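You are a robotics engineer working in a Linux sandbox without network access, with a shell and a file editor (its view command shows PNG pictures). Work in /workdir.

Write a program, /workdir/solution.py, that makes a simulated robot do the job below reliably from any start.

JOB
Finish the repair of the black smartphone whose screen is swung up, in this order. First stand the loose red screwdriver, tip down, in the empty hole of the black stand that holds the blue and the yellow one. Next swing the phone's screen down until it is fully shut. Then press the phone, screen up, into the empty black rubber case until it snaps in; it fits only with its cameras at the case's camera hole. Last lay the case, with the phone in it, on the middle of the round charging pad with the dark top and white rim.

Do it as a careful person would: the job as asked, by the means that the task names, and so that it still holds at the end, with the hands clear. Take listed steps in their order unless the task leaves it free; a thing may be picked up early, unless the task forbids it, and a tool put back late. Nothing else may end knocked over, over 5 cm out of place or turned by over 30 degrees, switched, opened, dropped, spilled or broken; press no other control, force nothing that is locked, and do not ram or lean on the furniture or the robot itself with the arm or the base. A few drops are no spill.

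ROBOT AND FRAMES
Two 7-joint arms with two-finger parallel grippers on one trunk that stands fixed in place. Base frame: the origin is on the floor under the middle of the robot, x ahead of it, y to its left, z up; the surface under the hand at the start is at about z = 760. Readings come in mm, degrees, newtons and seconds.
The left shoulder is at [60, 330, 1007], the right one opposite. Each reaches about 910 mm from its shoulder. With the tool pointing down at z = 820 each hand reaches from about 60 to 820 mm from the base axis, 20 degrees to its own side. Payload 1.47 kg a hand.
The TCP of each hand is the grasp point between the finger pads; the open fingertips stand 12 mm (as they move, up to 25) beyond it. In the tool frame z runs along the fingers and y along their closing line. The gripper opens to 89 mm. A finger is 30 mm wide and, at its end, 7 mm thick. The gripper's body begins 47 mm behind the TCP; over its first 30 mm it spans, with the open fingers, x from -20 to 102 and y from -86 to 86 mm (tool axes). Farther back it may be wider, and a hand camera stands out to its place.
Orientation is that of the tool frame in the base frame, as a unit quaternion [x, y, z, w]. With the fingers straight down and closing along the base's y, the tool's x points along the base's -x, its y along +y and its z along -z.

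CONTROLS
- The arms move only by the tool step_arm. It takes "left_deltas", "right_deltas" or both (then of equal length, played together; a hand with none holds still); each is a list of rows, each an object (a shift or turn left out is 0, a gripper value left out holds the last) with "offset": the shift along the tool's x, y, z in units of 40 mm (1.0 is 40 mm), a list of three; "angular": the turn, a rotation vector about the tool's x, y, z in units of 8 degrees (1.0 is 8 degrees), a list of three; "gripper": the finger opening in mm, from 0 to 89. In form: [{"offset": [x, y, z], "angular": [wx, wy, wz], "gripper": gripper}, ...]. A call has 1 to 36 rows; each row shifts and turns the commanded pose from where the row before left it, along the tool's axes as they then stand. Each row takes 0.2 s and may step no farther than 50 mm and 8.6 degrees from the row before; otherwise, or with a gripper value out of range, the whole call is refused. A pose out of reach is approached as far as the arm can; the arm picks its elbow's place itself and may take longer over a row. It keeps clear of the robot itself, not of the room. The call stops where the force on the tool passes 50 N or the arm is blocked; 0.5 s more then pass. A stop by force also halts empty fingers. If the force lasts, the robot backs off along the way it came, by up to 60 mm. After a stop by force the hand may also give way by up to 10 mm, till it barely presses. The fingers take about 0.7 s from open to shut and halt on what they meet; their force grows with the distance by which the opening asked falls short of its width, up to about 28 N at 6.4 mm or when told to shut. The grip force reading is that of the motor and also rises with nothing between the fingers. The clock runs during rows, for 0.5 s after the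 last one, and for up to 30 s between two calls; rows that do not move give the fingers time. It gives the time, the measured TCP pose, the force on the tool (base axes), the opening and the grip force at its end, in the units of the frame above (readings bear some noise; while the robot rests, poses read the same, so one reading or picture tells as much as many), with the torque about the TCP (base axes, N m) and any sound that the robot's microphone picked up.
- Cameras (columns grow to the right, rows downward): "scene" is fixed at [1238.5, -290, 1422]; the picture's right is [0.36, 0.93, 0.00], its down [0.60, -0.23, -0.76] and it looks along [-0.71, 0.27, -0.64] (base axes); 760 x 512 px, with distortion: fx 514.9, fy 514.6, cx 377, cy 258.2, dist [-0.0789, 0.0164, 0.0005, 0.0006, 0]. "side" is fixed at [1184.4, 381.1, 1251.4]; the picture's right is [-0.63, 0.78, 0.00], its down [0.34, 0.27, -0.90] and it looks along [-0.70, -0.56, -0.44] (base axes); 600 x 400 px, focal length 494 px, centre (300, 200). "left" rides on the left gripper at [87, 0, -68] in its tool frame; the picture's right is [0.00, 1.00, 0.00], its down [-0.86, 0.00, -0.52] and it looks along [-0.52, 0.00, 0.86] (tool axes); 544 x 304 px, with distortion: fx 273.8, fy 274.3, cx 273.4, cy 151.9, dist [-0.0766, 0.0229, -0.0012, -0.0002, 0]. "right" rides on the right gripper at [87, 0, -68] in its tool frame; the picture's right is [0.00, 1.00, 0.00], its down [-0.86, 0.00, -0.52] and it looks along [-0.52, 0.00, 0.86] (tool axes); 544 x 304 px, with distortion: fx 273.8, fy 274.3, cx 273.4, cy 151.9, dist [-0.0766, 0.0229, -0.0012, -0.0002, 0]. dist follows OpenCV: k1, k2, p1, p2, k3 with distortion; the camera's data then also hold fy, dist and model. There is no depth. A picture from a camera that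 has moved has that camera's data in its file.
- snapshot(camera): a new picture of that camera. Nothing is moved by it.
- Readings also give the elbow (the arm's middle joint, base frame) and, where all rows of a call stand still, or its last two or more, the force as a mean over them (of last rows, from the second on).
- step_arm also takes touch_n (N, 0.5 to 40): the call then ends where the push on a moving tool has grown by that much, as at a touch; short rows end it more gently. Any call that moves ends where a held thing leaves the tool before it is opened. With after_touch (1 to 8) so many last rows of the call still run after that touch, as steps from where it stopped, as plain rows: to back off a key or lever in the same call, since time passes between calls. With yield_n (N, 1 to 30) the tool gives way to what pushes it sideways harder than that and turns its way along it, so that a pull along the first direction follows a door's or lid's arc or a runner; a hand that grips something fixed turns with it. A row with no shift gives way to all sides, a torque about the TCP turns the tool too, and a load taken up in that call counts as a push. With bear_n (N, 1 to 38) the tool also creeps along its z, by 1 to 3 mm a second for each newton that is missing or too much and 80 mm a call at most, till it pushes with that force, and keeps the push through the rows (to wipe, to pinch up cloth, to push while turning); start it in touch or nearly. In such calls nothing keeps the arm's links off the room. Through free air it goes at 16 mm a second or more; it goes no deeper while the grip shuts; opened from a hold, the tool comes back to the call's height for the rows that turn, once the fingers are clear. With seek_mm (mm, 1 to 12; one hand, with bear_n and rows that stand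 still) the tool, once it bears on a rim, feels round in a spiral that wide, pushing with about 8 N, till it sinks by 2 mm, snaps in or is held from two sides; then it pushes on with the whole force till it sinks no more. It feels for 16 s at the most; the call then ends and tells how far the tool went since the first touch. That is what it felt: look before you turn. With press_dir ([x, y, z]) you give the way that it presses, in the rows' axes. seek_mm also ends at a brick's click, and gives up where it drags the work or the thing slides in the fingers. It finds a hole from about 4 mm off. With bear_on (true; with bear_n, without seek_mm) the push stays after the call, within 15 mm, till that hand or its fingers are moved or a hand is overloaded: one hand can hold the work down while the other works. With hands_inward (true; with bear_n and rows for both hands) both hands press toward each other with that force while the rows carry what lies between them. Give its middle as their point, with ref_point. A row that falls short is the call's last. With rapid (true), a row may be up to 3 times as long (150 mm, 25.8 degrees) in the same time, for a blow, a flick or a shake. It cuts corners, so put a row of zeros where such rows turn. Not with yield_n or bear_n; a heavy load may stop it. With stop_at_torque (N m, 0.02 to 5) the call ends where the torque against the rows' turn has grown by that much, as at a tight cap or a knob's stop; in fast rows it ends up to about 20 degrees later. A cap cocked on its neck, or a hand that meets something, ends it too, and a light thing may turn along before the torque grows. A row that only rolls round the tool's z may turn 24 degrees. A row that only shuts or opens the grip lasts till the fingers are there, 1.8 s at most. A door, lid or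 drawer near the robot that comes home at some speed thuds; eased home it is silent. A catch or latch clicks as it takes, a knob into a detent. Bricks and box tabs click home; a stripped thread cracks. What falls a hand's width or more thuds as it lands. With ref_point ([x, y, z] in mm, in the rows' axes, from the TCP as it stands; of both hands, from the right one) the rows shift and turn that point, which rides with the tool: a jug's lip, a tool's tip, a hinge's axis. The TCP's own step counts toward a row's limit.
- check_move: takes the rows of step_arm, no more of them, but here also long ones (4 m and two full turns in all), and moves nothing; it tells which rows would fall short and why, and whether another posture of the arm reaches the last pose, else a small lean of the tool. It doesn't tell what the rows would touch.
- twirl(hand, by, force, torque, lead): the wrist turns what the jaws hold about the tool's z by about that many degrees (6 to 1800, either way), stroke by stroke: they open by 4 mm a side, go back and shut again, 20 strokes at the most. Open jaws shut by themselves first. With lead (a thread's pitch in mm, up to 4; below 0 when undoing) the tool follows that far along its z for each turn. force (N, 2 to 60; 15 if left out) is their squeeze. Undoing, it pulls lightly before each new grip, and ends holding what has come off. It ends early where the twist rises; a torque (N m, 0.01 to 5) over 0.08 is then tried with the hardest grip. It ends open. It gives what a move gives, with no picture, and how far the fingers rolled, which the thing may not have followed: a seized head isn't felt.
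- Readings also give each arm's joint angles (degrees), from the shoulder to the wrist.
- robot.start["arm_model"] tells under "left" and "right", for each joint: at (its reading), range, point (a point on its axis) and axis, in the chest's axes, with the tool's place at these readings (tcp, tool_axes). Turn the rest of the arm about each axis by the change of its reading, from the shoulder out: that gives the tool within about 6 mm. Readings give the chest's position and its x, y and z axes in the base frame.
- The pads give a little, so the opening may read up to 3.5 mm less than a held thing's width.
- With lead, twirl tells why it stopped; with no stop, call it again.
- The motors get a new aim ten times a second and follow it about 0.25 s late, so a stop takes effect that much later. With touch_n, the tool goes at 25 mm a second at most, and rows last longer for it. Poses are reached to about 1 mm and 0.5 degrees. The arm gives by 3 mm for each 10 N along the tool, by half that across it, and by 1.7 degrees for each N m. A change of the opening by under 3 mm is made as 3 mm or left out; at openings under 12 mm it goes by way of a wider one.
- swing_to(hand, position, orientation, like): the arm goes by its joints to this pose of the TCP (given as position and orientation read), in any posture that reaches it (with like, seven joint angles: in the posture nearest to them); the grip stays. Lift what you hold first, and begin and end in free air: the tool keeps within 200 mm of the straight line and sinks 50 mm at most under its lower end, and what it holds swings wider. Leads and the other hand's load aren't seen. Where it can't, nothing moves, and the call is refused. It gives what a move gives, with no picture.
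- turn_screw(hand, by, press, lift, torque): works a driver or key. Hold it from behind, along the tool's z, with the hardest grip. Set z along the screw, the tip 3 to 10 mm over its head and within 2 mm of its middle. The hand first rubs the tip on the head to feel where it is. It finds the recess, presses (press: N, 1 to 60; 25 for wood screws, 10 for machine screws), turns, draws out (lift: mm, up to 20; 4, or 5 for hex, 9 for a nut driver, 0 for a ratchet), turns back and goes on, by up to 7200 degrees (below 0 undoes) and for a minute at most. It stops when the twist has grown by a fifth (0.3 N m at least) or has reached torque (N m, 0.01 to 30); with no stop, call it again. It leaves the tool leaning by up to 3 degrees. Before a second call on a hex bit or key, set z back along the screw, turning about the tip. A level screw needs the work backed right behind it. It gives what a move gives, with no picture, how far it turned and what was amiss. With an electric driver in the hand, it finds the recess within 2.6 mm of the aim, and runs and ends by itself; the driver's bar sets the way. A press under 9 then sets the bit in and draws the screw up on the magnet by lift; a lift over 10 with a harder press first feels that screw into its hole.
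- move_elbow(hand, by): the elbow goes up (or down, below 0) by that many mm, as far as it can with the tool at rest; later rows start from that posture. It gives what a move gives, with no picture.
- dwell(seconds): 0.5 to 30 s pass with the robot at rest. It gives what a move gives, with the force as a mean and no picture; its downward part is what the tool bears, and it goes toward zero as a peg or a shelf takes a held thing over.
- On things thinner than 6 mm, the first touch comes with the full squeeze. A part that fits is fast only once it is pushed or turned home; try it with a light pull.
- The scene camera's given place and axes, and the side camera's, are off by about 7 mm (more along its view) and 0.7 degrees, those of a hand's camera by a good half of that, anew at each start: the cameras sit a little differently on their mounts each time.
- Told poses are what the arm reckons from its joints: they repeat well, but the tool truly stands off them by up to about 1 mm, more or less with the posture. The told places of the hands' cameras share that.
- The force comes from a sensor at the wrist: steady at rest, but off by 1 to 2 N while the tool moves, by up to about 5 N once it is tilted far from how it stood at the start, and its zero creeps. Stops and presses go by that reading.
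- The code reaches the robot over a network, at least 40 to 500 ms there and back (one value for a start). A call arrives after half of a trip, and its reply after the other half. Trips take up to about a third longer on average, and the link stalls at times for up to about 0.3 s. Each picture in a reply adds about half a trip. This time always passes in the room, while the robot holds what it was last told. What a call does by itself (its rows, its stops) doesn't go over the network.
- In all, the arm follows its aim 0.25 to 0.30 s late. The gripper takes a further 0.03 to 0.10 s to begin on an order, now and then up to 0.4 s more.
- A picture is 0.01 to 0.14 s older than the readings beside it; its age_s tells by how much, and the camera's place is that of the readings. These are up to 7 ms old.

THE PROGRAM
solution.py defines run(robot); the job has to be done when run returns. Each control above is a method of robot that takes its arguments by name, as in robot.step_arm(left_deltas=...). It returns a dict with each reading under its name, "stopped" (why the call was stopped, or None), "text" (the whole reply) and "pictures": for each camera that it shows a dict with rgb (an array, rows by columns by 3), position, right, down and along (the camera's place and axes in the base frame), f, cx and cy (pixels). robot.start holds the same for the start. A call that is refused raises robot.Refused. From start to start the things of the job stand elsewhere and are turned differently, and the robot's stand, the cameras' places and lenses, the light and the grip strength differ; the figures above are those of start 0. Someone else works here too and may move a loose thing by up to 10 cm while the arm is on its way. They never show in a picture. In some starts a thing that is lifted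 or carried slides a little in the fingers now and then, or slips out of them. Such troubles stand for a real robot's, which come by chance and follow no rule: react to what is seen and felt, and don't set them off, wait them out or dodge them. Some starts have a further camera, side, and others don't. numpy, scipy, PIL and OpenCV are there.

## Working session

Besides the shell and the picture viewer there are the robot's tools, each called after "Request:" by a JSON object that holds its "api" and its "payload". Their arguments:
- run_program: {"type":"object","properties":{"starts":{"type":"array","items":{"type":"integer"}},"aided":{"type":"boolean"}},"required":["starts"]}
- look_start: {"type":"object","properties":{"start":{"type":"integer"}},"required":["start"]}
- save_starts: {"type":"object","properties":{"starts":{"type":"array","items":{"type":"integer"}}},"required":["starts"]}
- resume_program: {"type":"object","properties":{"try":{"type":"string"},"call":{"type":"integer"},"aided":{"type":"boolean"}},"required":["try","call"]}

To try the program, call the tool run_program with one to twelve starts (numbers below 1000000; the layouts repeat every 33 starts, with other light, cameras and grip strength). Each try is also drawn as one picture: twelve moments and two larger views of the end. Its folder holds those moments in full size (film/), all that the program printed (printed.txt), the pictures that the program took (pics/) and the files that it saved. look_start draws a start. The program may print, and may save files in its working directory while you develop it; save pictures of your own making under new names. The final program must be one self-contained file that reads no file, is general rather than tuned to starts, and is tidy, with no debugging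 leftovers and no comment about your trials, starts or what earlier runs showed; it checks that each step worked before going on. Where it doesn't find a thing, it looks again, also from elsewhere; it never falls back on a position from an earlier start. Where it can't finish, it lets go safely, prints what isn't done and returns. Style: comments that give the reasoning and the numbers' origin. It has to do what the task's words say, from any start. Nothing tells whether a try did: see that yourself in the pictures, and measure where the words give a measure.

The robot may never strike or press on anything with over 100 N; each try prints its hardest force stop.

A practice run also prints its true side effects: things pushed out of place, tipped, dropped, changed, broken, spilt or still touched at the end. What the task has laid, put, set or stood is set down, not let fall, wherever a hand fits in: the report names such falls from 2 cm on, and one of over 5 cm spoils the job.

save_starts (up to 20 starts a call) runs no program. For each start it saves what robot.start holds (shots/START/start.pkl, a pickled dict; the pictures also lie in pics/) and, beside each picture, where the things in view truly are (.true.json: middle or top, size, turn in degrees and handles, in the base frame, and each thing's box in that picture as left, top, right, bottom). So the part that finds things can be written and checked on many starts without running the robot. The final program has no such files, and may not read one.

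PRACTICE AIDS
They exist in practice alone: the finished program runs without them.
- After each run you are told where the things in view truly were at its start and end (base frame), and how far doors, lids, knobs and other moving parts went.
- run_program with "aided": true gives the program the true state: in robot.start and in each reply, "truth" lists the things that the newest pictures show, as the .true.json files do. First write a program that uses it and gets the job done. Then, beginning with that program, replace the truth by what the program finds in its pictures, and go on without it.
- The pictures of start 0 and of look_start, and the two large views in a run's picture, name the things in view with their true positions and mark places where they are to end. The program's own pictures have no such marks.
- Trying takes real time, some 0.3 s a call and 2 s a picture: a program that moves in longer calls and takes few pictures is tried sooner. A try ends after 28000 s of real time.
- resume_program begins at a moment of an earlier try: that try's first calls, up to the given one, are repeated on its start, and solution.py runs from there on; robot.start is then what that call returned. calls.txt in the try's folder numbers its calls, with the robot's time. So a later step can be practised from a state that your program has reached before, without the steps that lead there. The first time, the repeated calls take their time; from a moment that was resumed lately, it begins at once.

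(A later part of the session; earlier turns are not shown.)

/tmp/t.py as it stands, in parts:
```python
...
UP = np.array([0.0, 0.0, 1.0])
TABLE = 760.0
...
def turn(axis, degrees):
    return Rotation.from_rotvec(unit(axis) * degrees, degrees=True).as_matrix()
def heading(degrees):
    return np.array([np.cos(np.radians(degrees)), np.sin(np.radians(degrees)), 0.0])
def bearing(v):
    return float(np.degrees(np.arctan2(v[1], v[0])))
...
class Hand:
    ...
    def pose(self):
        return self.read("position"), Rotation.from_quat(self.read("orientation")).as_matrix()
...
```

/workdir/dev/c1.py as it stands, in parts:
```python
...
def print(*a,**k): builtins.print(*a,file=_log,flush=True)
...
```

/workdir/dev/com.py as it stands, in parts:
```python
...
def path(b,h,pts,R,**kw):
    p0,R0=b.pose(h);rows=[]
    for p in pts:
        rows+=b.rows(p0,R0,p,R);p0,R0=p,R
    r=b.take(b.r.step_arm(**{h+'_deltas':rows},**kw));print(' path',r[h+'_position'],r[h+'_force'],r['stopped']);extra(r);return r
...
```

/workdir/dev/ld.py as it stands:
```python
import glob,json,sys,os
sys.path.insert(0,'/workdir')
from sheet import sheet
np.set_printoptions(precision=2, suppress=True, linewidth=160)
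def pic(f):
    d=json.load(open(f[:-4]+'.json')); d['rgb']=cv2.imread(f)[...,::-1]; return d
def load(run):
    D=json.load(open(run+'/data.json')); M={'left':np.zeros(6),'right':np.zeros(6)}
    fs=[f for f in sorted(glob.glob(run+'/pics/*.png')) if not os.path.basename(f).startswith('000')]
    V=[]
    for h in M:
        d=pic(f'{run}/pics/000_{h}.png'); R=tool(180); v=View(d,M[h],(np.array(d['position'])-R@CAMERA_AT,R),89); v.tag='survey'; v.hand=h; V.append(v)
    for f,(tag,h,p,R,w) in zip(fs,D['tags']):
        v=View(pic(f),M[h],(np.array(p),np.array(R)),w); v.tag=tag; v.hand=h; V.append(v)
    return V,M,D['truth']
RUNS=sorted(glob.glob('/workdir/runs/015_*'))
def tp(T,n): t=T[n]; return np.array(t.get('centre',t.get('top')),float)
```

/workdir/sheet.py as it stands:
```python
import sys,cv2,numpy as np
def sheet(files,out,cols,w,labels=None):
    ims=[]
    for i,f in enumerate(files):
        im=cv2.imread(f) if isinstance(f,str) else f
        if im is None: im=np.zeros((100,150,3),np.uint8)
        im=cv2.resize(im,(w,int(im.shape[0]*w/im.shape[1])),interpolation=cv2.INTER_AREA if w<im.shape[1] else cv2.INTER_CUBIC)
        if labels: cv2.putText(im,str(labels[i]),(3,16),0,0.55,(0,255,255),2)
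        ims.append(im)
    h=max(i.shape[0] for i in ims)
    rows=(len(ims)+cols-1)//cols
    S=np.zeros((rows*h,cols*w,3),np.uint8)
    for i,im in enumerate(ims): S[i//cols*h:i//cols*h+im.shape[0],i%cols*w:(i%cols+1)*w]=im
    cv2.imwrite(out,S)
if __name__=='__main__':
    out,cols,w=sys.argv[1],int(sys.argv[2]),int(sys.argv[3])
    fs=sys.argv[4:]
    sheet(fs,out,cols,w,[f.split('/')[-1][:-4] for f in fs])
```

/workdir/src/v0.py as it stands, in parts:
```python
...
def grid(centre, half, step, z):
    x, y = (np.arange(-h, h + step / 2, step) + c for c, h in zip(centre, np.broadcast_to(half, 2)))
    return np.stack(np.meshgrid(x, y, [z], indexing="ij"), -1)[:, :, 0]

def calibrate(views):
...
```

```bash
cd /workdir; cat >> src/v0.py <<'E'

def top_view(views, plane):
    colours, weights = [], []
    for view in views:
        colour, seen = view.colours(plane)
        ray = view.place - plane
        reach = np.linalg.norm(ray, axis=2)
        colours.append(colour)
        weights.append(seen * (ray[..., 2] / reach) ** 4 / reach + 1e-12)
    colours, weights = np.array(colours), np.array(weights)
    order = np.argsort(colours.sum(3), axis=0)
    below = np.cumsum(np.take_along_axis(weights, order, 0), axis=0)
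    middle = np.take_along_axis(order, (below < below[-1] / 2).sum(0, keepdims=True), 0)
    return np.take_along_axis(colours, middle[..., None], 0)[0], below[-1] > 1e-8
E
cat > dev/t2.py <<'E'
ims=[]
for run in RUNS:
    V,M,T=load(run); S=[v for v in V if v.tag=='survey']
    for h in M: calibrate([v for v in S if v.hand==h])
    c=(tp(T,'black phone case')+tp(T,'charging pad')+tp(T,'red precision screwdriver')*1.5)/3.5
    pl=grid(c,(260,420),1.5,766); im,seen=top_view(S,pl)
    ims.append(np.ascontiguousarray((im*seen[...,None])[::-1,::-1,::-1].astype(np.uint8)))
    def col(n,o=(0,0,0)): i=((tp(T,n)+o-pl[0,0])/1.5).round().astype(int); return im[i[0]-1:i[0]+2,i[1]-1:i[1]+2].mean((0,1)).round()
    print(run[-7:],'case',col('black phone case'),'drv',col('red precision screwdriver'),'pad',col('charging pad'),'rim',col('charging pad',(43,0,0)),'mat',col('red precision screwdriver',(-20,-20,0)),np.percentile(im[seen].max(1),[50,90]))
sheet(ims[:6],'v/a.png',3,561,[r[-7:] for r in RUNS])
V,M,T=load(RUNS[0]); v=V[-6]; cv2.imwrite('v/b.png',(v.rgb*(0.6+0.4*v.clear[...,None])+60*(1-v.clear[...,None])).astype(np.uint8)[...,::-1])
E
cat src/m0.py src/v0.py dev/ld.py dev/t2.py > /tmp/t.py; python3 /tmp/t.py
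```

```text
_start0 case [25. 27. 29.] drv [190.  58.  54.] pad [ 92.  96. 101.] rim [167. 122. 100.] mat [ 45. 105.  79.] [101.94 182.57]
start10 case [34. 37. 38.] drv [156.  50.  46.] pad [ 86.  93. 100.] rim [174. 180. 182.] mat [36. 87. 65.] [102.28 206.94]
start13 case [27. 29. 30.] drv [151.  49.  44.] pad [88. 91. 97.] rim [44. 45. 46.] mat [39. 95. 75.] [102.88 195.66]
start15 case [26. 29. 31.] drv [180.  60.  58.] pad [ 95. 100. 107.] rim [nan nan nan] mat [31. 77. 59.] [ 85.35 197.16]
start17 case [26. 30. 33.] drv [138.  42.  38.] pad [116. 123. 135.] rim [nan nan nan] mat [ 64. 104.  94.] [ 87.78 201.2 ]
start21 case [22. 26. 28.] drv [166.  55.  52.] pad [103. 111. 119.] rim [80. 83. 84.] mat [40. 96. 76.] [102.56 198.5 ]
start23 case [30. 32. 33.] drv [158.  48.  45.] pad [118. 120. 124.] rim [216. 206. 198.] mat [34. 83. 62.] [ 91.97 206.02]
_start6 case [35. 39. 39.] drv [166.  52.  47.] pad [114. 121. 130.] rim [206. 194. 187.] mat [39. 93. 70.] [107.27 216.9 ]/tmp/t.py:203: RuntimeWarning: Mean of empty slice.
  def col(n,o=(0,0,0)): i=((tp(T,n)+o-pl[0,0])/1.5).round().astype(int); return im[i[0]-1:i[0]+2,i[1]-1:i[1]+2].mean((0,1)).round()
numpy/_core/_methods.py:136: RuntimeWarning: invalid value encountered in divide
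  ret = um.true_divide(
```

View /workdir/v/a.png

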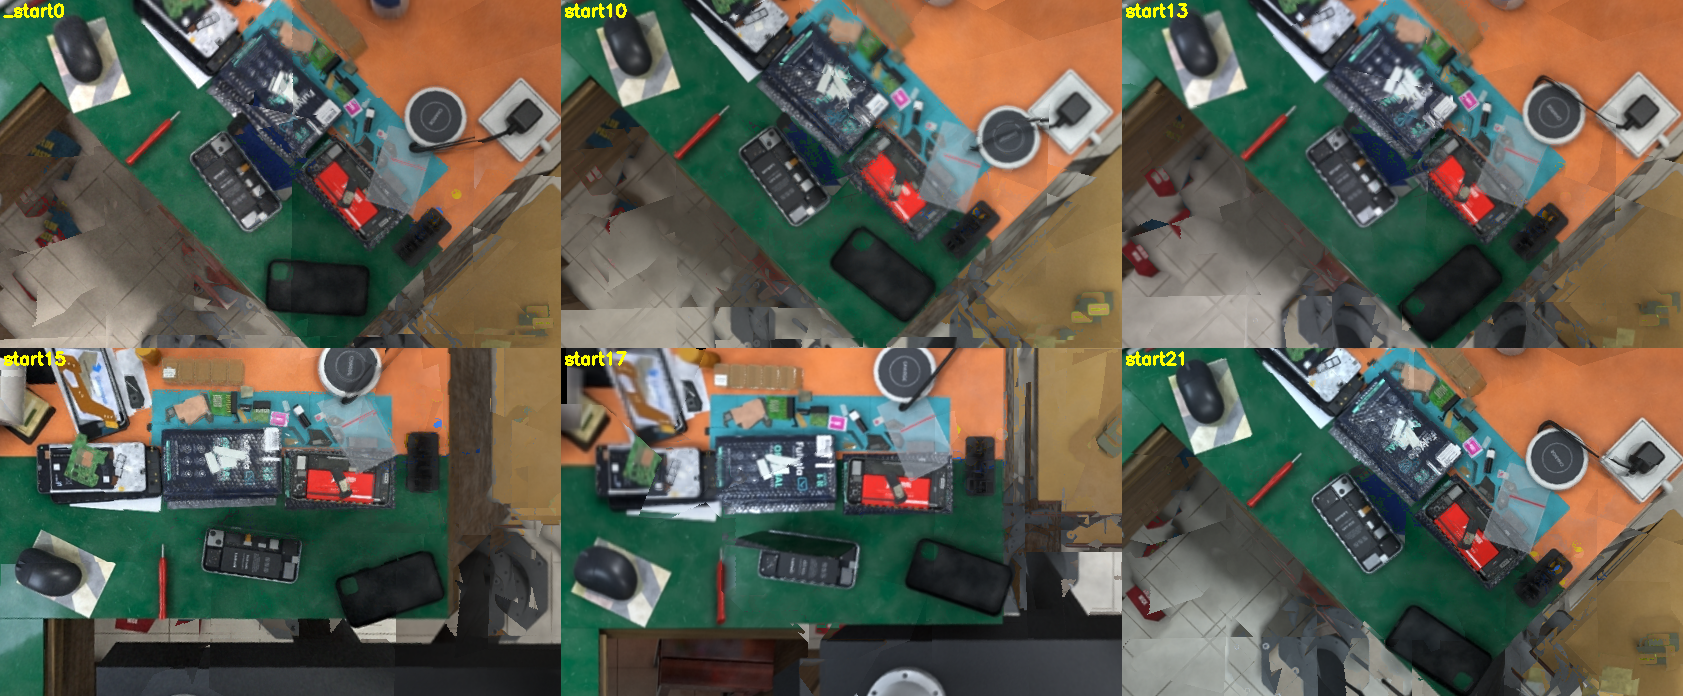

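View /workdir/v/b.png

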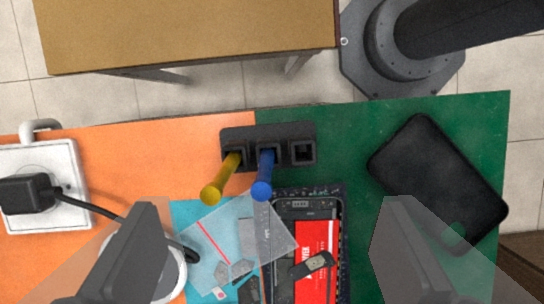

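```bash
cd /workdir; cat > dev/t3.py <<'E'
ims=[]
for run in (RUNS[0],RUNS[3],RUNS[6]):
    V,M,T=load(run)
    for h in M: calibrate([v for v in V if v.hand==h])
    for n,tag,z,dy in (('black smartphone','phone',765,180),('black phone case','case',761.5,180),('black driver stand','stand',802,90)):
        c=tp(T,n); c[2]=z; R=turn(UP,T[n]['yaw']+dy)
        g=grid((0,0),(85,48),0.28,0).transpose(1,0,2)[::-1]
        v=[v for v in V if v.tag==tag][0]
        im,seen=v.colours(c+g@R.T); im=(255*(im/255)**0.6).astype(np.uint8)[...,::-1].copy()
        for x in range(-80,81,20): cv2.putText(im,str(x),(int((x+85)/.28)-8,338),0,0.4,(0,255,255)); cv2.line(im,(int((x+85)/.28),0),(int((x+85)/.28),343),(0,200,200),1) if x%40==0 else None
        for y in range(-40,41,20): cv2.putText(im,str(y),(0,int((48-y)/.28)),0,0.4,(0,255,255)); cv2.line(im,(0,int((48-y)/.28)),(608,int((48-y)/.28)),(0,200,200),1) if y%40==0 else None
        ims.append(im)
sheet(ims,'v/a.png',3,608)
E
cat src/m0.py src/v0.py dev/ld.py dev/t3.py > /tmp/t.py; python3 /tmp/t.py
```

```text
(no output)
```

View /workdir/v/a.png

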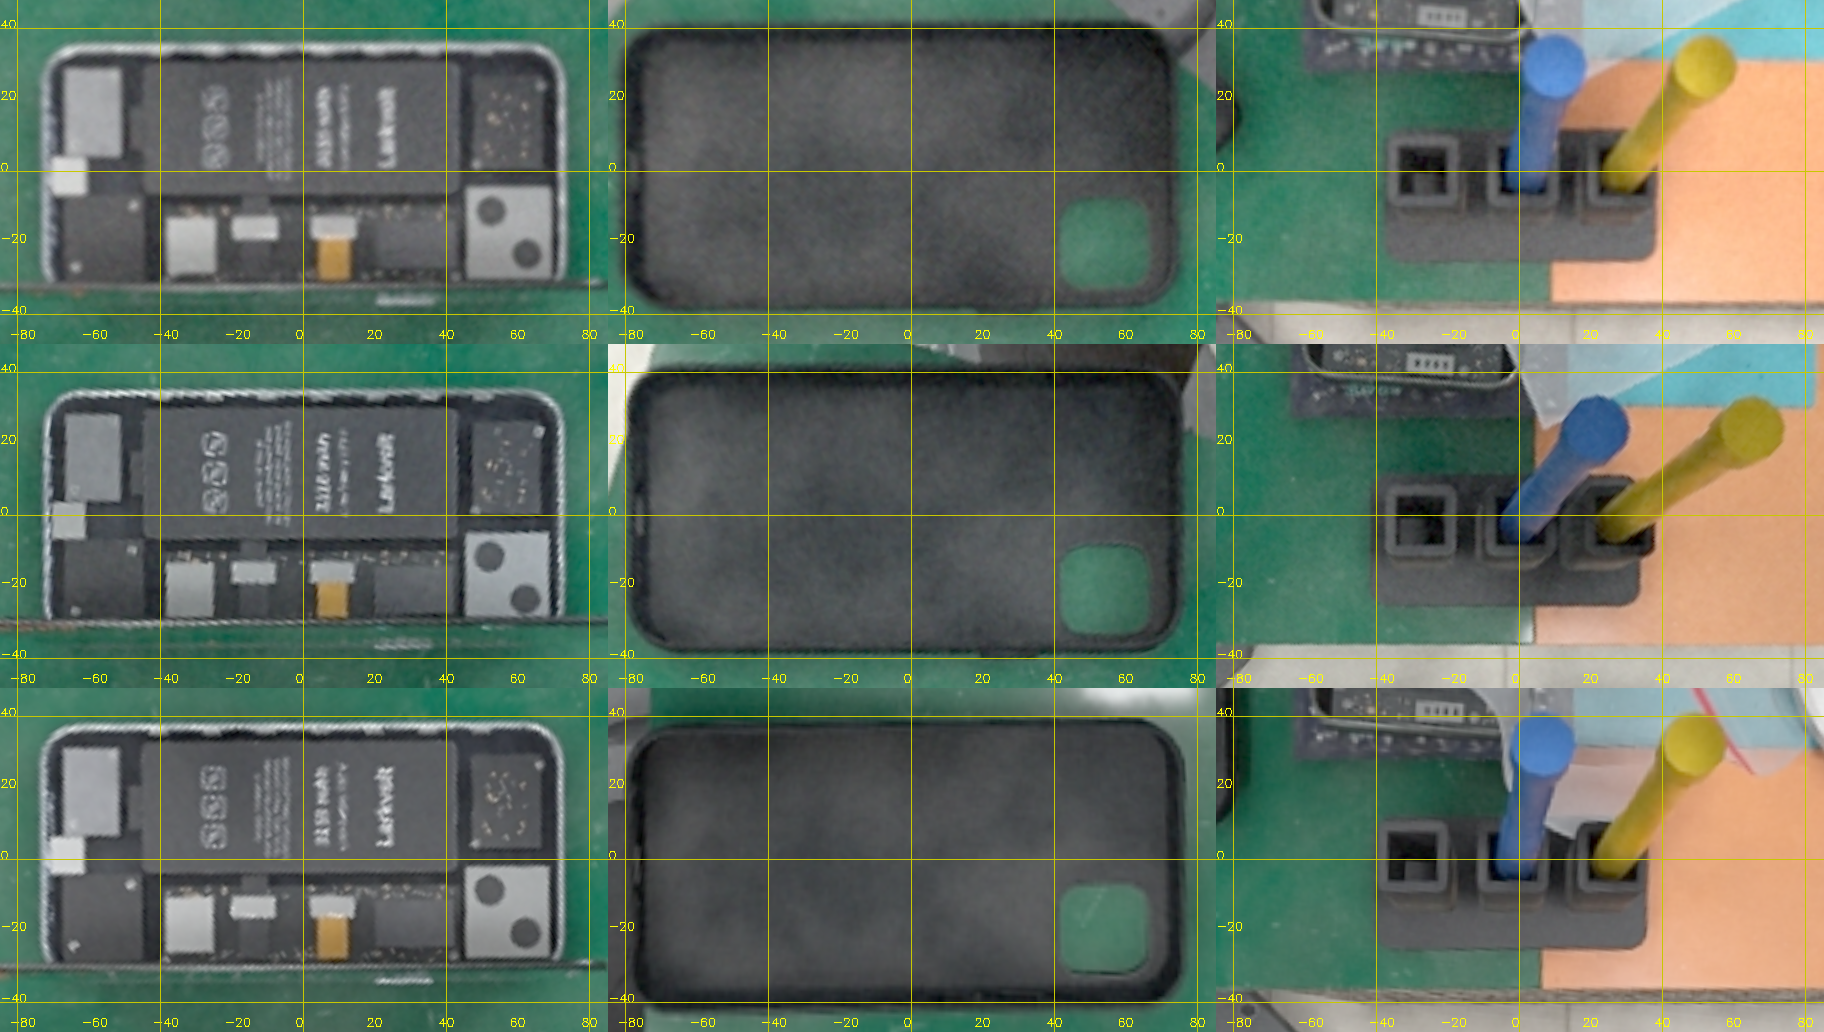

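```bash
cd /workdir; ls runs/008_start0/pics/*left.png runs/007_start2/pics/*left.png | xargs -n1 basename | tr '\n' ' '; python3 - <<'E'
import glob,sys,cv2,numpy as np
sys.path.insert(0,'.')
from sheet import sheet
a=sorted(glob.glob('runs/008_start0/pics/*left.png')); b=sorted(glob.glob('runs/007_start2/pics/*left.png'))
fs=[a[3],a[7],a[8],a[10],a[11],a[-1]]+[b[1],b[2],b[4]]
sheet([(255*(cv2.imread(f)/255)**0.7).astype(np.uint8) for f in fs],'v/a.png',3,640,[f[-12:] for f in fs])
E
```

```text
000_left.png 005_left.png 014_left.png 017_left.png 019_left.png 022_left.png 025_left.png 000_left.png 003_left.png 027_left.png 030_left.png 032_left.png 035_left.png 040_left.png 042_left.png 045_left.png 047_left.png 049_left.png 052_left.png 055_left.png 072_left.png 
```

View /workdir/v/a.png

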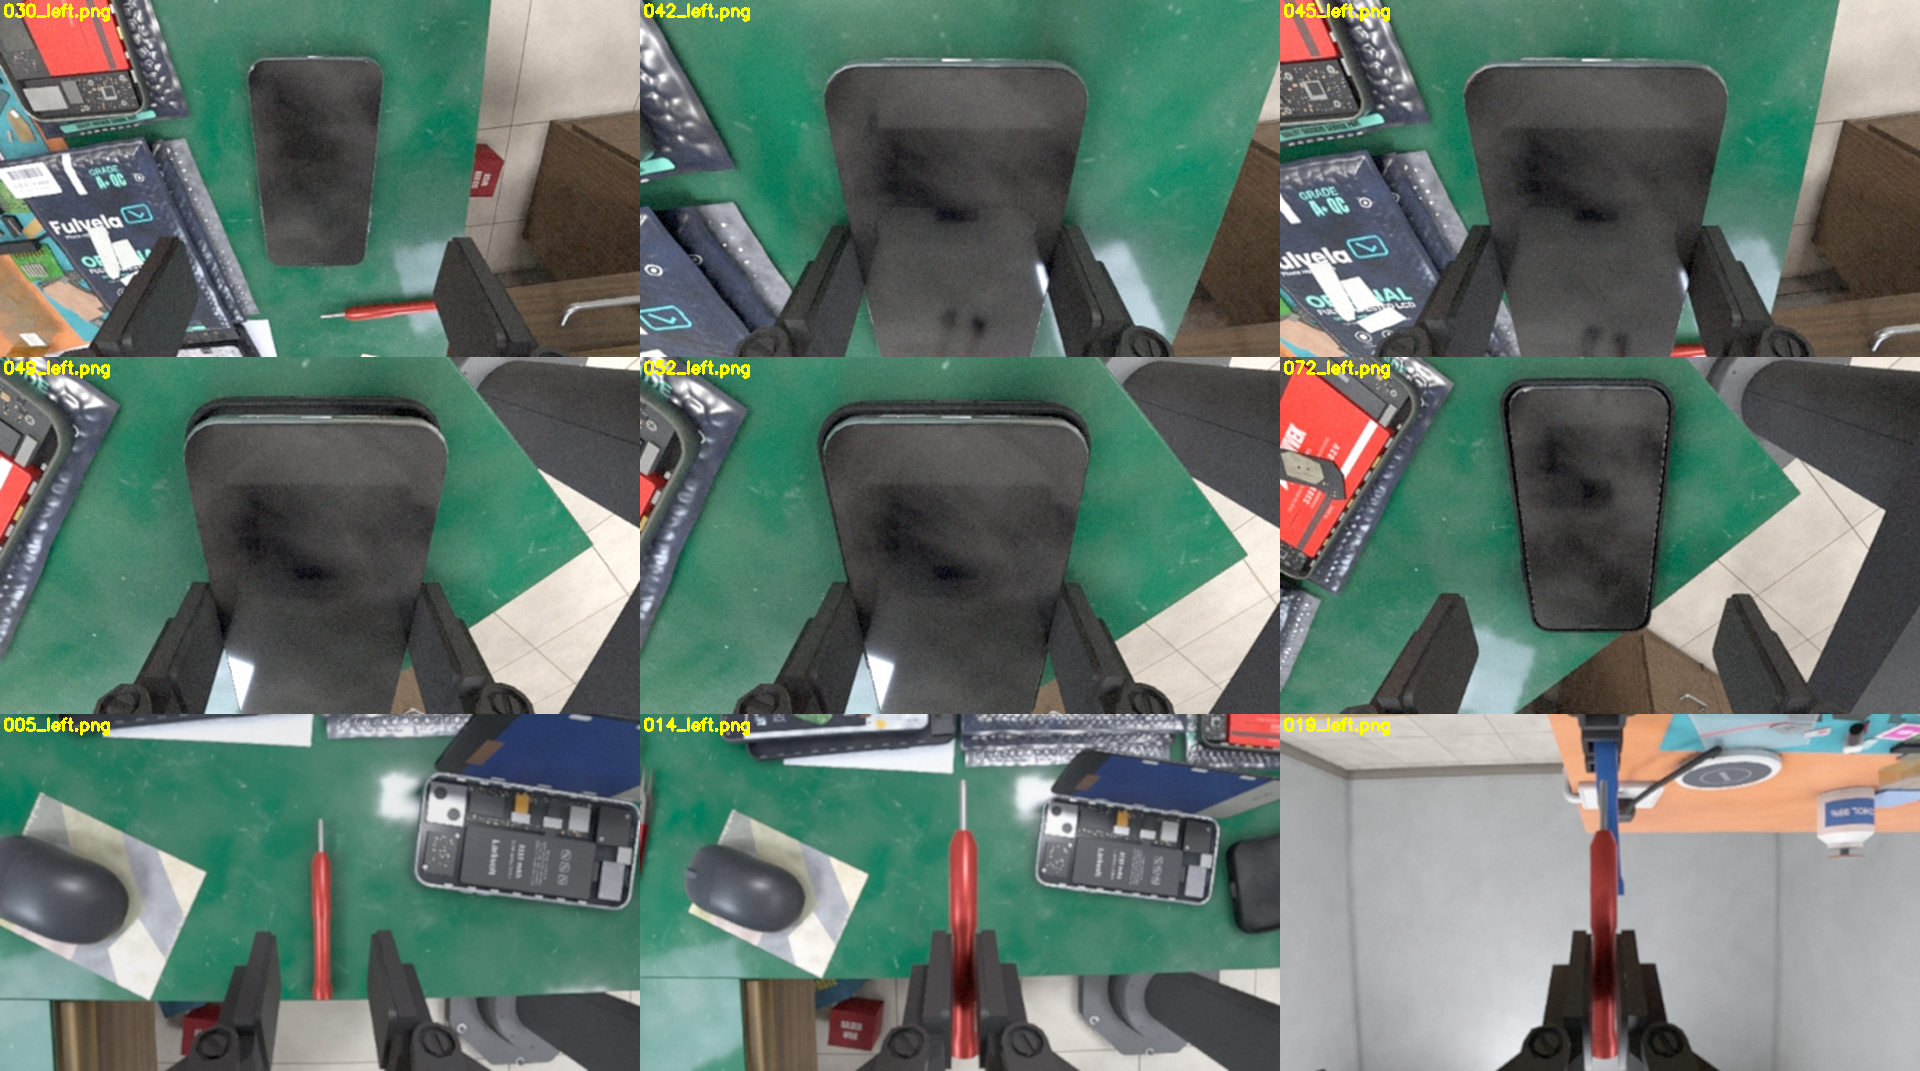

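```bash
cd /workdir; cat > src/v1.py <<'E'

def ramp(value, low, high):
    return np.clip((value - low) / (high - low), 0, 1)
def dark(c):
    return ramp(np.log(c.max(-1) + 1), np.log(100), np.log(35))
def light(c):
    return ramp(np.log(c.min(-1) + 1), np.log(45), np.log(190))
def red(c):
    return ramp((c[..., 0] - 2 * c[..., 1] + c[..., 2]) / (c[..., 0] + c[..., 1] + 20), 0.1, 0.4)
def blue_or_yellow(c):
    r, g, b = np.moveaxis(c, -1, 0)
    return np.maximum(ramp((b - np.maximum(r, g)) / (b + g + 20), 0.1, 0.25), ramp((np.minimum(r, g) - b) / (b + g + 20), 0.38, 0.55))
def brightness(c):
    return c.max(-1)
def redness(c):
    return c[..., 0] - 2 * c[..., 1] + c[..., 2]

class Box:
    def __init__(self, x0, x1, y0, y1, radius=0.0):
        self.middle = np.array([x0 + x1, y0 + y1]) / 2
        self.core = np.abs([x1 - x0, y1 - y0]) / 2 - radius
        self.radius = radius
    def distance(self, points):
        q = np.abs(points[..., :2] - self.middle) - self.core
        return np.linalg.norm(np.maximum(q, 0), axis=-1) + np.minimum(q.max(-1), 0) - self.radius
    def rim(self, low, high, inward=False):
        angles = np.arange(7.5, 360, 15) if self.core.any() else np.arange(2.5, 360, 5)
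        normals = [heading(a)[:2] for a in angles]
        spots = [np.sign(n) * self.core + n * self.radius for n in normals]
        for axis, side in itertools.product((0, 1), (-1, 1)):
            n, along = np.eye(2)[axis] * side, np.eye(2)[1 - axis]
            for s in np.linspace(-1, 1, int(self.core[1 - axis] / 1.3)):
                normals.append(n)
                spots.append(n * (self.core + self.radius) + along * self.core * s)
        return edges(np.array(spots) + self.middle, np.array(normals) * (-1 if inward else 1), low, high)

def edges(spots, normals, low, high):
    return np.c_[spots, np.broadcast_to(low, len(spots)), np.broadcast_to(high, len(spots)), normals]

class Model:
    def __init__(self, name, parts, outline, tone, enough, turns=360):
        self.name, self.parts, self.outline, self.tone, self.enough, self.turns = name, parts, outline, tone, enough, turns

INSIDE, AROUND = (-99, -1), (2, 9)
CASE_BOX, CASE_HOLE = Box(-76, 76, -39, 39, 14), Box(42, 67, -33, -7.5, 6)
PHONE_BOX = Box(-73, 73, -36, 36, 11.5)
PLATES = [Box(-66, -51, 4, 29), Box(-38, -25, -29, -13), Box(46, 69, -29, -4)]
HANDLE = Box(-33, 55, -5.5, 5.5, 2)
STAND_BOX = Box(-45, 45, -22, 22, 5)
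SOCKETS = (-28.5, 0.0, 28.5)
PAD_TOP = Box(-39.5, 39.5, -39.5, 39.5, 39.5)

CASE = Model("case", [(dark, 5, 1.0, CASE_BOX, (-12, -2)), (dark, 5, 0.3, CASE_BOX, INSIDE), (dark, 5, -0.5, CASE_HOLE, (-99, -3)),
                      (dark, 5, -0.8, CASE_BOX, AROUND)],
             np.r_[CASE_BOX.rim(1.5, 9), CASE_HOLE.rim(0.5, 1.3, inward=True)], brightness, 0.3)
SHUT_PHONE = Model("shut phone", [(dark, 5, 0.5, PHONE_BOX, (-12, -3)), (dark, 5, 0.5, PHONE_BOX, INSIDE), (dark, 5, -1.0, PHONE_BOX, AROUND)],
                   PHONE_BOX.rim(7, 7), brightness, 0.3, turns=180)
OPEN_PHONE = Model("open phone", [(light, 5, 0.25, plate, INSIDE) for plate in PLATES] + [(light, 5, -0.15, plate, (1.5, 5)) for plate in PLATES]
                   + [(light, 5, 0.7, PHONE_BOX, (-2, 0.5)), (light, 5, -0.5, PHONE_BOX, AROUND), (light, 5, -0.5, PHONE_BOX, (-99, -3))],
                   np.concatenate([plate.rim(5, 5, inward=True) for plate in PLATES] + [Box(-71, 71, -34, 34, 10).rim(6, 6)]), brightness, 0.25)
def driver_outline():
    along = np.arange(-22, 54, 2.5)
    radius = np.interp(along, [-23, 0, 15, 38, 55], [6, 6, 5, 5, 5.8])
    sides = [edges(np.c_[along, side * radius], np.tile([0, side], (len(along), 1)), 6, 6) for side in (-1, 1)]
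    ends = [edges(np.c_[[x] * 5, np.linspace(-1, 1, 5)], np.tile([np.sign(x), 0], (5, 1)), 6 - r, 6 + r) for x, r in ((-33, 2.5), (55, 5))]
    return np.concatenate(sides + ends)
DRIVER = Model("red screwdriver", [(red, 6, 1.0, HANDLE, INSIDE), (red, 6, -1.0, HANDLE, AROUND), (red, 6, -0.2, Box(58, 66, -5, 5), INSIDE),
                                   (red, 6, -0.2, Box(-44, -36, -5, 5), INSIDE),
                                   (light, 6, 0.6, Box(-53, -35, -2.5, 2.5), INSIDE), (light, 6, -0.6, Box(-53, -35, -2, 2), AROUND)],
               driver_outline(), lambda c: -redness(c), 0.55)
STAND = Model("driver stand", [(dark, 4, 0.6, STAND_BOX, INSIDE), (dark, 4, -0.6, STAND_BOX, AROUND)]
              + [(blue_or_yellow, z, 0.1, Box(x - 5, x + 5, -5, 5, 5), INSIDE) for x in SOCKETS for z in (60, 80, 100)]
              + [(blue_or_yellow, z, -0.2, Box(-34, 34, -5, 5, 5), (8, 16)) for z in (60, 80, 100)],
              STAND_BOX.rim(0.5, 4), brightness, 0.3, turns=180)
PAD = Model("charging pad", [(light, 10, 1.0, PAD_TOP, (1, 6)), (light, 10, -0.6, PAD_TOP, (-15, -2)), (light, 10, -0.4, PAD_TOP, (10, 16))],
            PAD_TOP.rim(10, 10), lambda c: c.min(-1), 0.2, turns=1)

def search(model, views, centre, half, step=2.0, count=3):
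    plane = grid(centre, np.add(half, 90), step, TABLE)
    tops = {z: top_view(views, plane + z * UP) for z in {part[1] for part in model.parts}}
    maps = {(f, z): np.where(tops[z][1], f(tops[z][0]), 0.3 * (f in (dark, light))).astype(np.float32) for f, z, *_ in model.parts}
    spots = grid((0, 0), step * (92 // step), step, 0)
    yaws, scores = np.arange(0, model.turns, 4), []
    for yaw in yaws:
        local, kernels = spots @ turn(UP, yaw), dict.fromkeys(maps, 0)
        for feature, z, weight, box, (inner, outer) in model.parts:
            d = box.distance(local)
            band = ramp(d, inner - step / 2, inner + step / 2) - ramp(d, outer - step / 2, outer + step / 2)
            kernels[feature, z] = kernels[feature, z] + weight * band / band.sum()
        scores.append(sum(cv2.filter2D(maps[key], -1, kernels[key].astype(np.float32)) for key in maps))
    best, which = np.max(scores, 0), np.argmax(scores, 0)
    best[(np.abs(plane[..., :2] - centre[:2]) > half).any(-1)] = -1
    found = []
    for _ in range(count):
        at = np.unravel_index(best.argmax(), best.shape)
        found.append((float(best[at]), (plane[at], turn(UP, yaws[which[at]]))))
        best[np.linalg.norm(plane - plane[at], axis=2) < 50] = -1
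    return found

LYING = np.array([20, 20, 1.5, 0.02, 0.02, 20])
def fit(model, views, pose, slack=LYING, reaches=(5, 3, 1.5, 1.5), debug=None):
    p, R = pose[0].copy(), pose[1].copy()
    moved = np.zeros(6)
    spots, low, high = model.outline[:, :2], model.outline[:, 2], model.outline[:, 3]
    normals = np.c_[model.outline[:, 4:], np.zeros(len(spots))]
    tones = [model.tone(cv2.GaussianBlur(v.rgb, None, 0.7)) for v in views]
    for reach in reaches:
        offsets, rows, gaps, strengths = np.linspace(-reach, reach, 41), [], [], []
        for view, tone in zip(views, tones):
            eye = (view.place - p) @ R
            facing = ((eye[:2] - spots) * normals[:, :2]).sum(1) > 0
            points = np.c_[spots, np.where(facing, low, high)]
            values, seen = view.colours(p + (points[:, None] + normals[:, None] * offsets[:, None]) @ R.T, tone)
            slope = ndimage.gaussian_filter1d(values, 2.0, axis=1, order=1, mode="nearest") / (offsets[1] - offsets[0])
            peak = (slope * (1 - 0.5 * (offsets / reach) ** 2)).argmax(1)
            weight = np.maximum(slope - 0.5 * slope[np.arange(len(peak)), peak, None], 1e-9) * (np.abs(np.arange(41) - peak[:, None]) <= 10)
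            ray = points - eye
            pull = normals - np.outer((normals * ray).sum(1) / ray[:, 2], UP)
            use = seen.all(1)
            rows.append(np.c_[pull, np.radians(np.cross(points, pull))][use])
            gaps.append((weight @ offsets / weight.sum(1))[use])
            strengths.append((slope[np.arange(len(peak)), peak] * np.linalg.norm(ray, axis=1) / view.focal[0])[use])
        rows, gaps, sharp = np.concatenate(rows), np.concatenate(gaps), ramp(np.concatenate(strengths), 2, 8)
        change = np.zeros(6)
        for _ in range(6):
            weight = sharp / (1 + ((gaps - rows @ change) / (reach / 4)) ** 2)
            change = np.linalg.solve(rows.T * weight @ rows + np.diag(slack ** -2.0), rows.T * weight @ gaps - moved / slack ** 2)
        moved += change
        p, R = p + R @ change[:3], R @ Rotation.from_rotvec(change[3:], degrees=True).as_matrix()
    if debug is not None: debug.update(rows=rows,res=gaps-rows@change,sharp=sharp)
    return (p, R), float(np.sum(sharp * (np.abs(gaps - rows @ change) < 0.8)) / max(len(gaps), 20))
E
cat > dev/t4.py <<'E'
import time
TH=[(CASE,'black phone case','case',180),(OPEN_PHONE,'black smartphone','phone',180),(DRIVER,'red precision screwdriver','driver',-90),(STAND,'black driver stand','stand',90),(PAD,'charging pad','pad',0)]
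out={m.name:[] for m,*_ in TH}
for run in RUNS:
    V,M,T=load(run); S=[v for v in V if v.tag=='survey']
    for h in M: calibrate([v for v in S if v.hand==h])
    for m,n,tag,dy in TH:
        c=tp(T,n); yw=T[n]['yaw']+dy; t=time.time()
        F=search(m,S,np.array([500,100]),(330,650),2.5)
        def err(P): return '%5.1f %5.1f %4.1f %5.1f'%(*(P[0]-c)[:2],P[0][2]-TABLE,(bearing(P[1][:,0])-yw+m.turns/2)%m.turns-m.turns/2)
        s=' '.join('%.2f%s'%(sc,'*' if np.linalg.norm((P[0]-c)[:2])<8 else ' ') for sc,P in F); t=time.time()-t
        for v in [v for v in V if v.tag==tag][:2]:
            G=search(m,[v],c,130,count=2); P,q=fit(m,[v],G[0][1])
            s+=' | %.2f %.2f %s q%.2f'%(G[0][0],G[1][0],err(P),q)
        out[m.name].append(run[-2:]+' '+s+' %.0fs'%t)
for k in out: print(k); print('\n'.join(out[k]))
E
cat src/m0.py src/v0.py src/v1.py dev/ld.py dev/t4.py > /tmp/t.py; time python3 /tmp/t.py
```

```text
case
t0 0.73* 0.61  0.59  | 0.75 0.52  -0.1  -1.3  0.0   0.3 q0.93 | 0.78 0.54   1.0   0.2 -0.8   0.4 q0.97 1s
10 0.71* 0.65  0.64  | 0.75 0.46  -1.1  -0.5 -1.4  -0.2 q0.92 | 0.69 0.49   0.4   1.3 -1.7  -0.3 q0.95 1s
13 0.62  0.60  0.59  | 0.64 0.56   1.4  -0.1 -1.1   0.3 q0.92 | 0.66 0.56   1.6   1.4 -0.8   0.7 q0.95 1s
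15 0.77  0.57  0.57  | 0.72 0.52   0.1  -1.0 -1.4  -0.0 q0.82 | 0.70 0.52   0.8  -0.4 -2.0   0.0 q0.86 1s
17 0.64  0.59  0.58* | 0.80 0.52   0.1  -1.0 -0.1   0.4 q0.91 | 0.73 0.45   0.6   0.9 -0.4   0.4 q0.93 1s
21 0.63  0.61  0.60  | 0.78 0.65  -0.8  -0.9  0.5   0.0 q0.91 | 0.68 0.46  -0.7  -0.3 -0.8   0.1 q0.87 1s
23 0.63  0.63  0.60  | 0.69 0.55  -0.8   0.9 -1.5   0.8 q0.90 | 0.73 0.50   0.2   2.7 -0.4   0.5 q0.89 1s
t6 0.76* 0.61  0.60  | 0.81 0.48   1.0  -0.3 -1.2  -0.6 q0.91 | 0.71 0.47   0.9  -0.4 -1.4  -0.7 q0.95 1s
open phone
t0 0.53* 0.38  0.34  | 0.59 0.27  -0.0  -0.4  0.0  -0.0 q0.79 | 0.62 0.31   0.3  -0.9  0.3  -0.1 q0.83 2s
10 0.51* 0.39  0.33  | 0.52 0.28  -2.6  -1.0 -1.7  -0.1 q0.68 | 0.58 0.33  -1.9  -1.2 -1.5  -0.4 q0.79 2s
13 0.54* 0.40  0.35  | 0.53 0.27   1.5  -0.2 -0.6   0.1 q0.74 | 0.62 0.32   1.6   0.1 -0.6  -0.2 q0.80 2s
15 0.42  0.41* 0.39  | 0.39 0.32   0.8  -0.5 -0.4   0.2 q0.68 | 0.56 0.29   0.7  -0.5 -0.7  -0.1 q0.80 1s
17 0.37  0.34  0.33  | 0.58 0.33  -0.3  -1.0 -0.3  -0.2 q0.87 | 0.60 0.35   0.8  -1.0  0.3  -0.2 q0.81 1s
21 0.51* 0.41  0.35  | 0.57 0.28  -1.7  -0.8  0.0   0.0 q0.67 | 0.60 0.30  -1.5  -0.7  0.3   0.0 q0.78 2s
23 0.49* 0.42  0.38  | 0.55 0.27  -1.3   1.1  0.4   0.1 q0.79 | 0.55 0.30  -1.1   1.3  0.6   0.1 q0.80 2s
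t6 0.55* 0.37  0.33  | 0.52 0.26   0.5  -0.6 -1.7  -0.5 q0.80 | 0.60 0.30   0.7  -0.4 -1.4  -0.2 q0.80 2s
red screwdriver
t0 1.27* 0.68  0.60  | 1.27 0.48   0.8  -1.5  0.0   0.0 q0.93 2s
10 1.15* 0.79  0.66  | 1.27 0.53  -1.7  -1.9  0.2  -0.1 q1.00 2s
13 1.25* 0.73  0.70  | 1.33 0.51   2.2   0.0  0.3   0.1 q0.97 2s
15 1.17* 0.87  0.76  | 1.25 0.52   1.4  -0.5  0.3  -0.1 q1.00 2s
17 1.02* 0.68  0.51  | 1.31 0.60   0.2  -1.4  0.1   0.0 q0.93 2s
21 1.24* 0.87  0.62  | 1.22 0.52  -1.3  -0.9  0.0   0.0 q0.94 2s
23 1.23* 0.86  0.67  | 1.20 0.50  -1.6   1.3  0.1   0.1 q0.94 2s
t6 1.25* 0.69  0.63  | 1.29 0.50   1.7  -1.1  0.3  -0.0 q1.00 2s
driver stand
t0 0.73* 0.68  0.40  | 0.70 0.49   0.5  -0.1  0.4   0.3 q0.76 | 0.75 0.33   0.1  -0.7  0.7  -0.7 q0.73 3s
10 0.72* 0.68  0.36  | 0.76 0.55  -3.1   0.0 -0.8   4.7 q0.46 | 0.73 0.35  -1.7   0.4 -0.8  -0.8 q0.68 3s
13 0.73* 0.72  0.36  | 0.72 0.54  -0.7  -0.3 -0.8   4.7 q0.52 | 0.71 0.31   1.4   0.4 -0.5  -1.3 q0.63 3s
15 0.75* 0.51  0.41  | 0.74 0.52  -0.2  -1.5 -0.8   0.0 q0.76 | 0.61 0.17   0.1  -0.9 -0.4  -0.5 q0.71 3s
17 0.68* 0.38  0.37  | 0.72 0.49  -0.2  -0.3  0.1   0.4 q0.68 | 0.67 0.23  -0.1  -1.1  0.4  -0.4 q0.81 3s
21 0.70* 0.62  0.36  | 0.73 0.54  -2.0  -1.7 -0.5   4.0 q0.50 | 0.72 0.29  -0.7  -0.8 -0.2  -0.5 q0.71 3s
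23 0.67  0.67* 0.38  | 0.74 0.54  -4.4  -0.9 -0.8   7.6 q0.32 | 0.67 0.36  -1.1   1.9  0.7  -0.6 q0.70 3s
t6 0.76* 0.76  0.38  | 0.74 0.50  -2.4  -2.2 -0.6   5.4 q0.47 | 0.73 0.35   0.7  -0.4 -0.2  -1.2 q0.61 3s
charging pad
t0 0.59* 0.31  0.22  | 0.64 0.15  -2.0  -1.5 -2.3   0.0 q1.00 | 0.73 0.25  -1.2  -1.8 -1.5  -0.0 q1.00 0s
10 0.60* 0.29  0.21  | 0.66 0.27   0.9   1.3 -0.6   0.0 q0.97 | 0.67 0.18   0.5   0.7 -0.1   0.0 q0.97 0s
13 0.58* 0.29  0.20  | 0.67 0.17   0.6  -1.0 -0.7   0.0 q0.94 | 0.66 0.26   1.6  -1.5 -0.3  -0.0 q0.96 0s
15 0.54* 0.28  0.25  | 0.56 0.31   0.2  -1.7 -0.5   0.0 q0.90 | 0.70 0.25   0.8  -1.3  1.0  -0.0 q1.00 0s
17 0.51* 0.25  0.22  | 0.54 0.29   0.8  -0.8 -0.7   0.0 q0.94 | 0.65 0.26  -0.1  -0.6  0.9   0.0 q1.00 0s
21 0.56* 0.29  0.22  | 0.66 0.17  -1.3   0.8 -0.5  -0.0 q0.92 | 0.66 0.23   0.2   0.1  0.5   0.0 q0.95 0s
23 0.63* 0.27  0.26  | 0.62 0.26   0.6  -0.3 -2.5  -0.0 q0.97 | 0.59 0.23   1.0  -0.7 -1.5   0.0 q0.92 0s
t6 0.65* 0.29  0.24  | 0.79 0.18  -0.5   0.6 -1.2   0.0 q1.00 | 0.68 0.15  -0.2   0.1 -2.4   0.0 q1.00 0s
real	1m50.712s
user	1m46.968s
sys	0m4.813s
```

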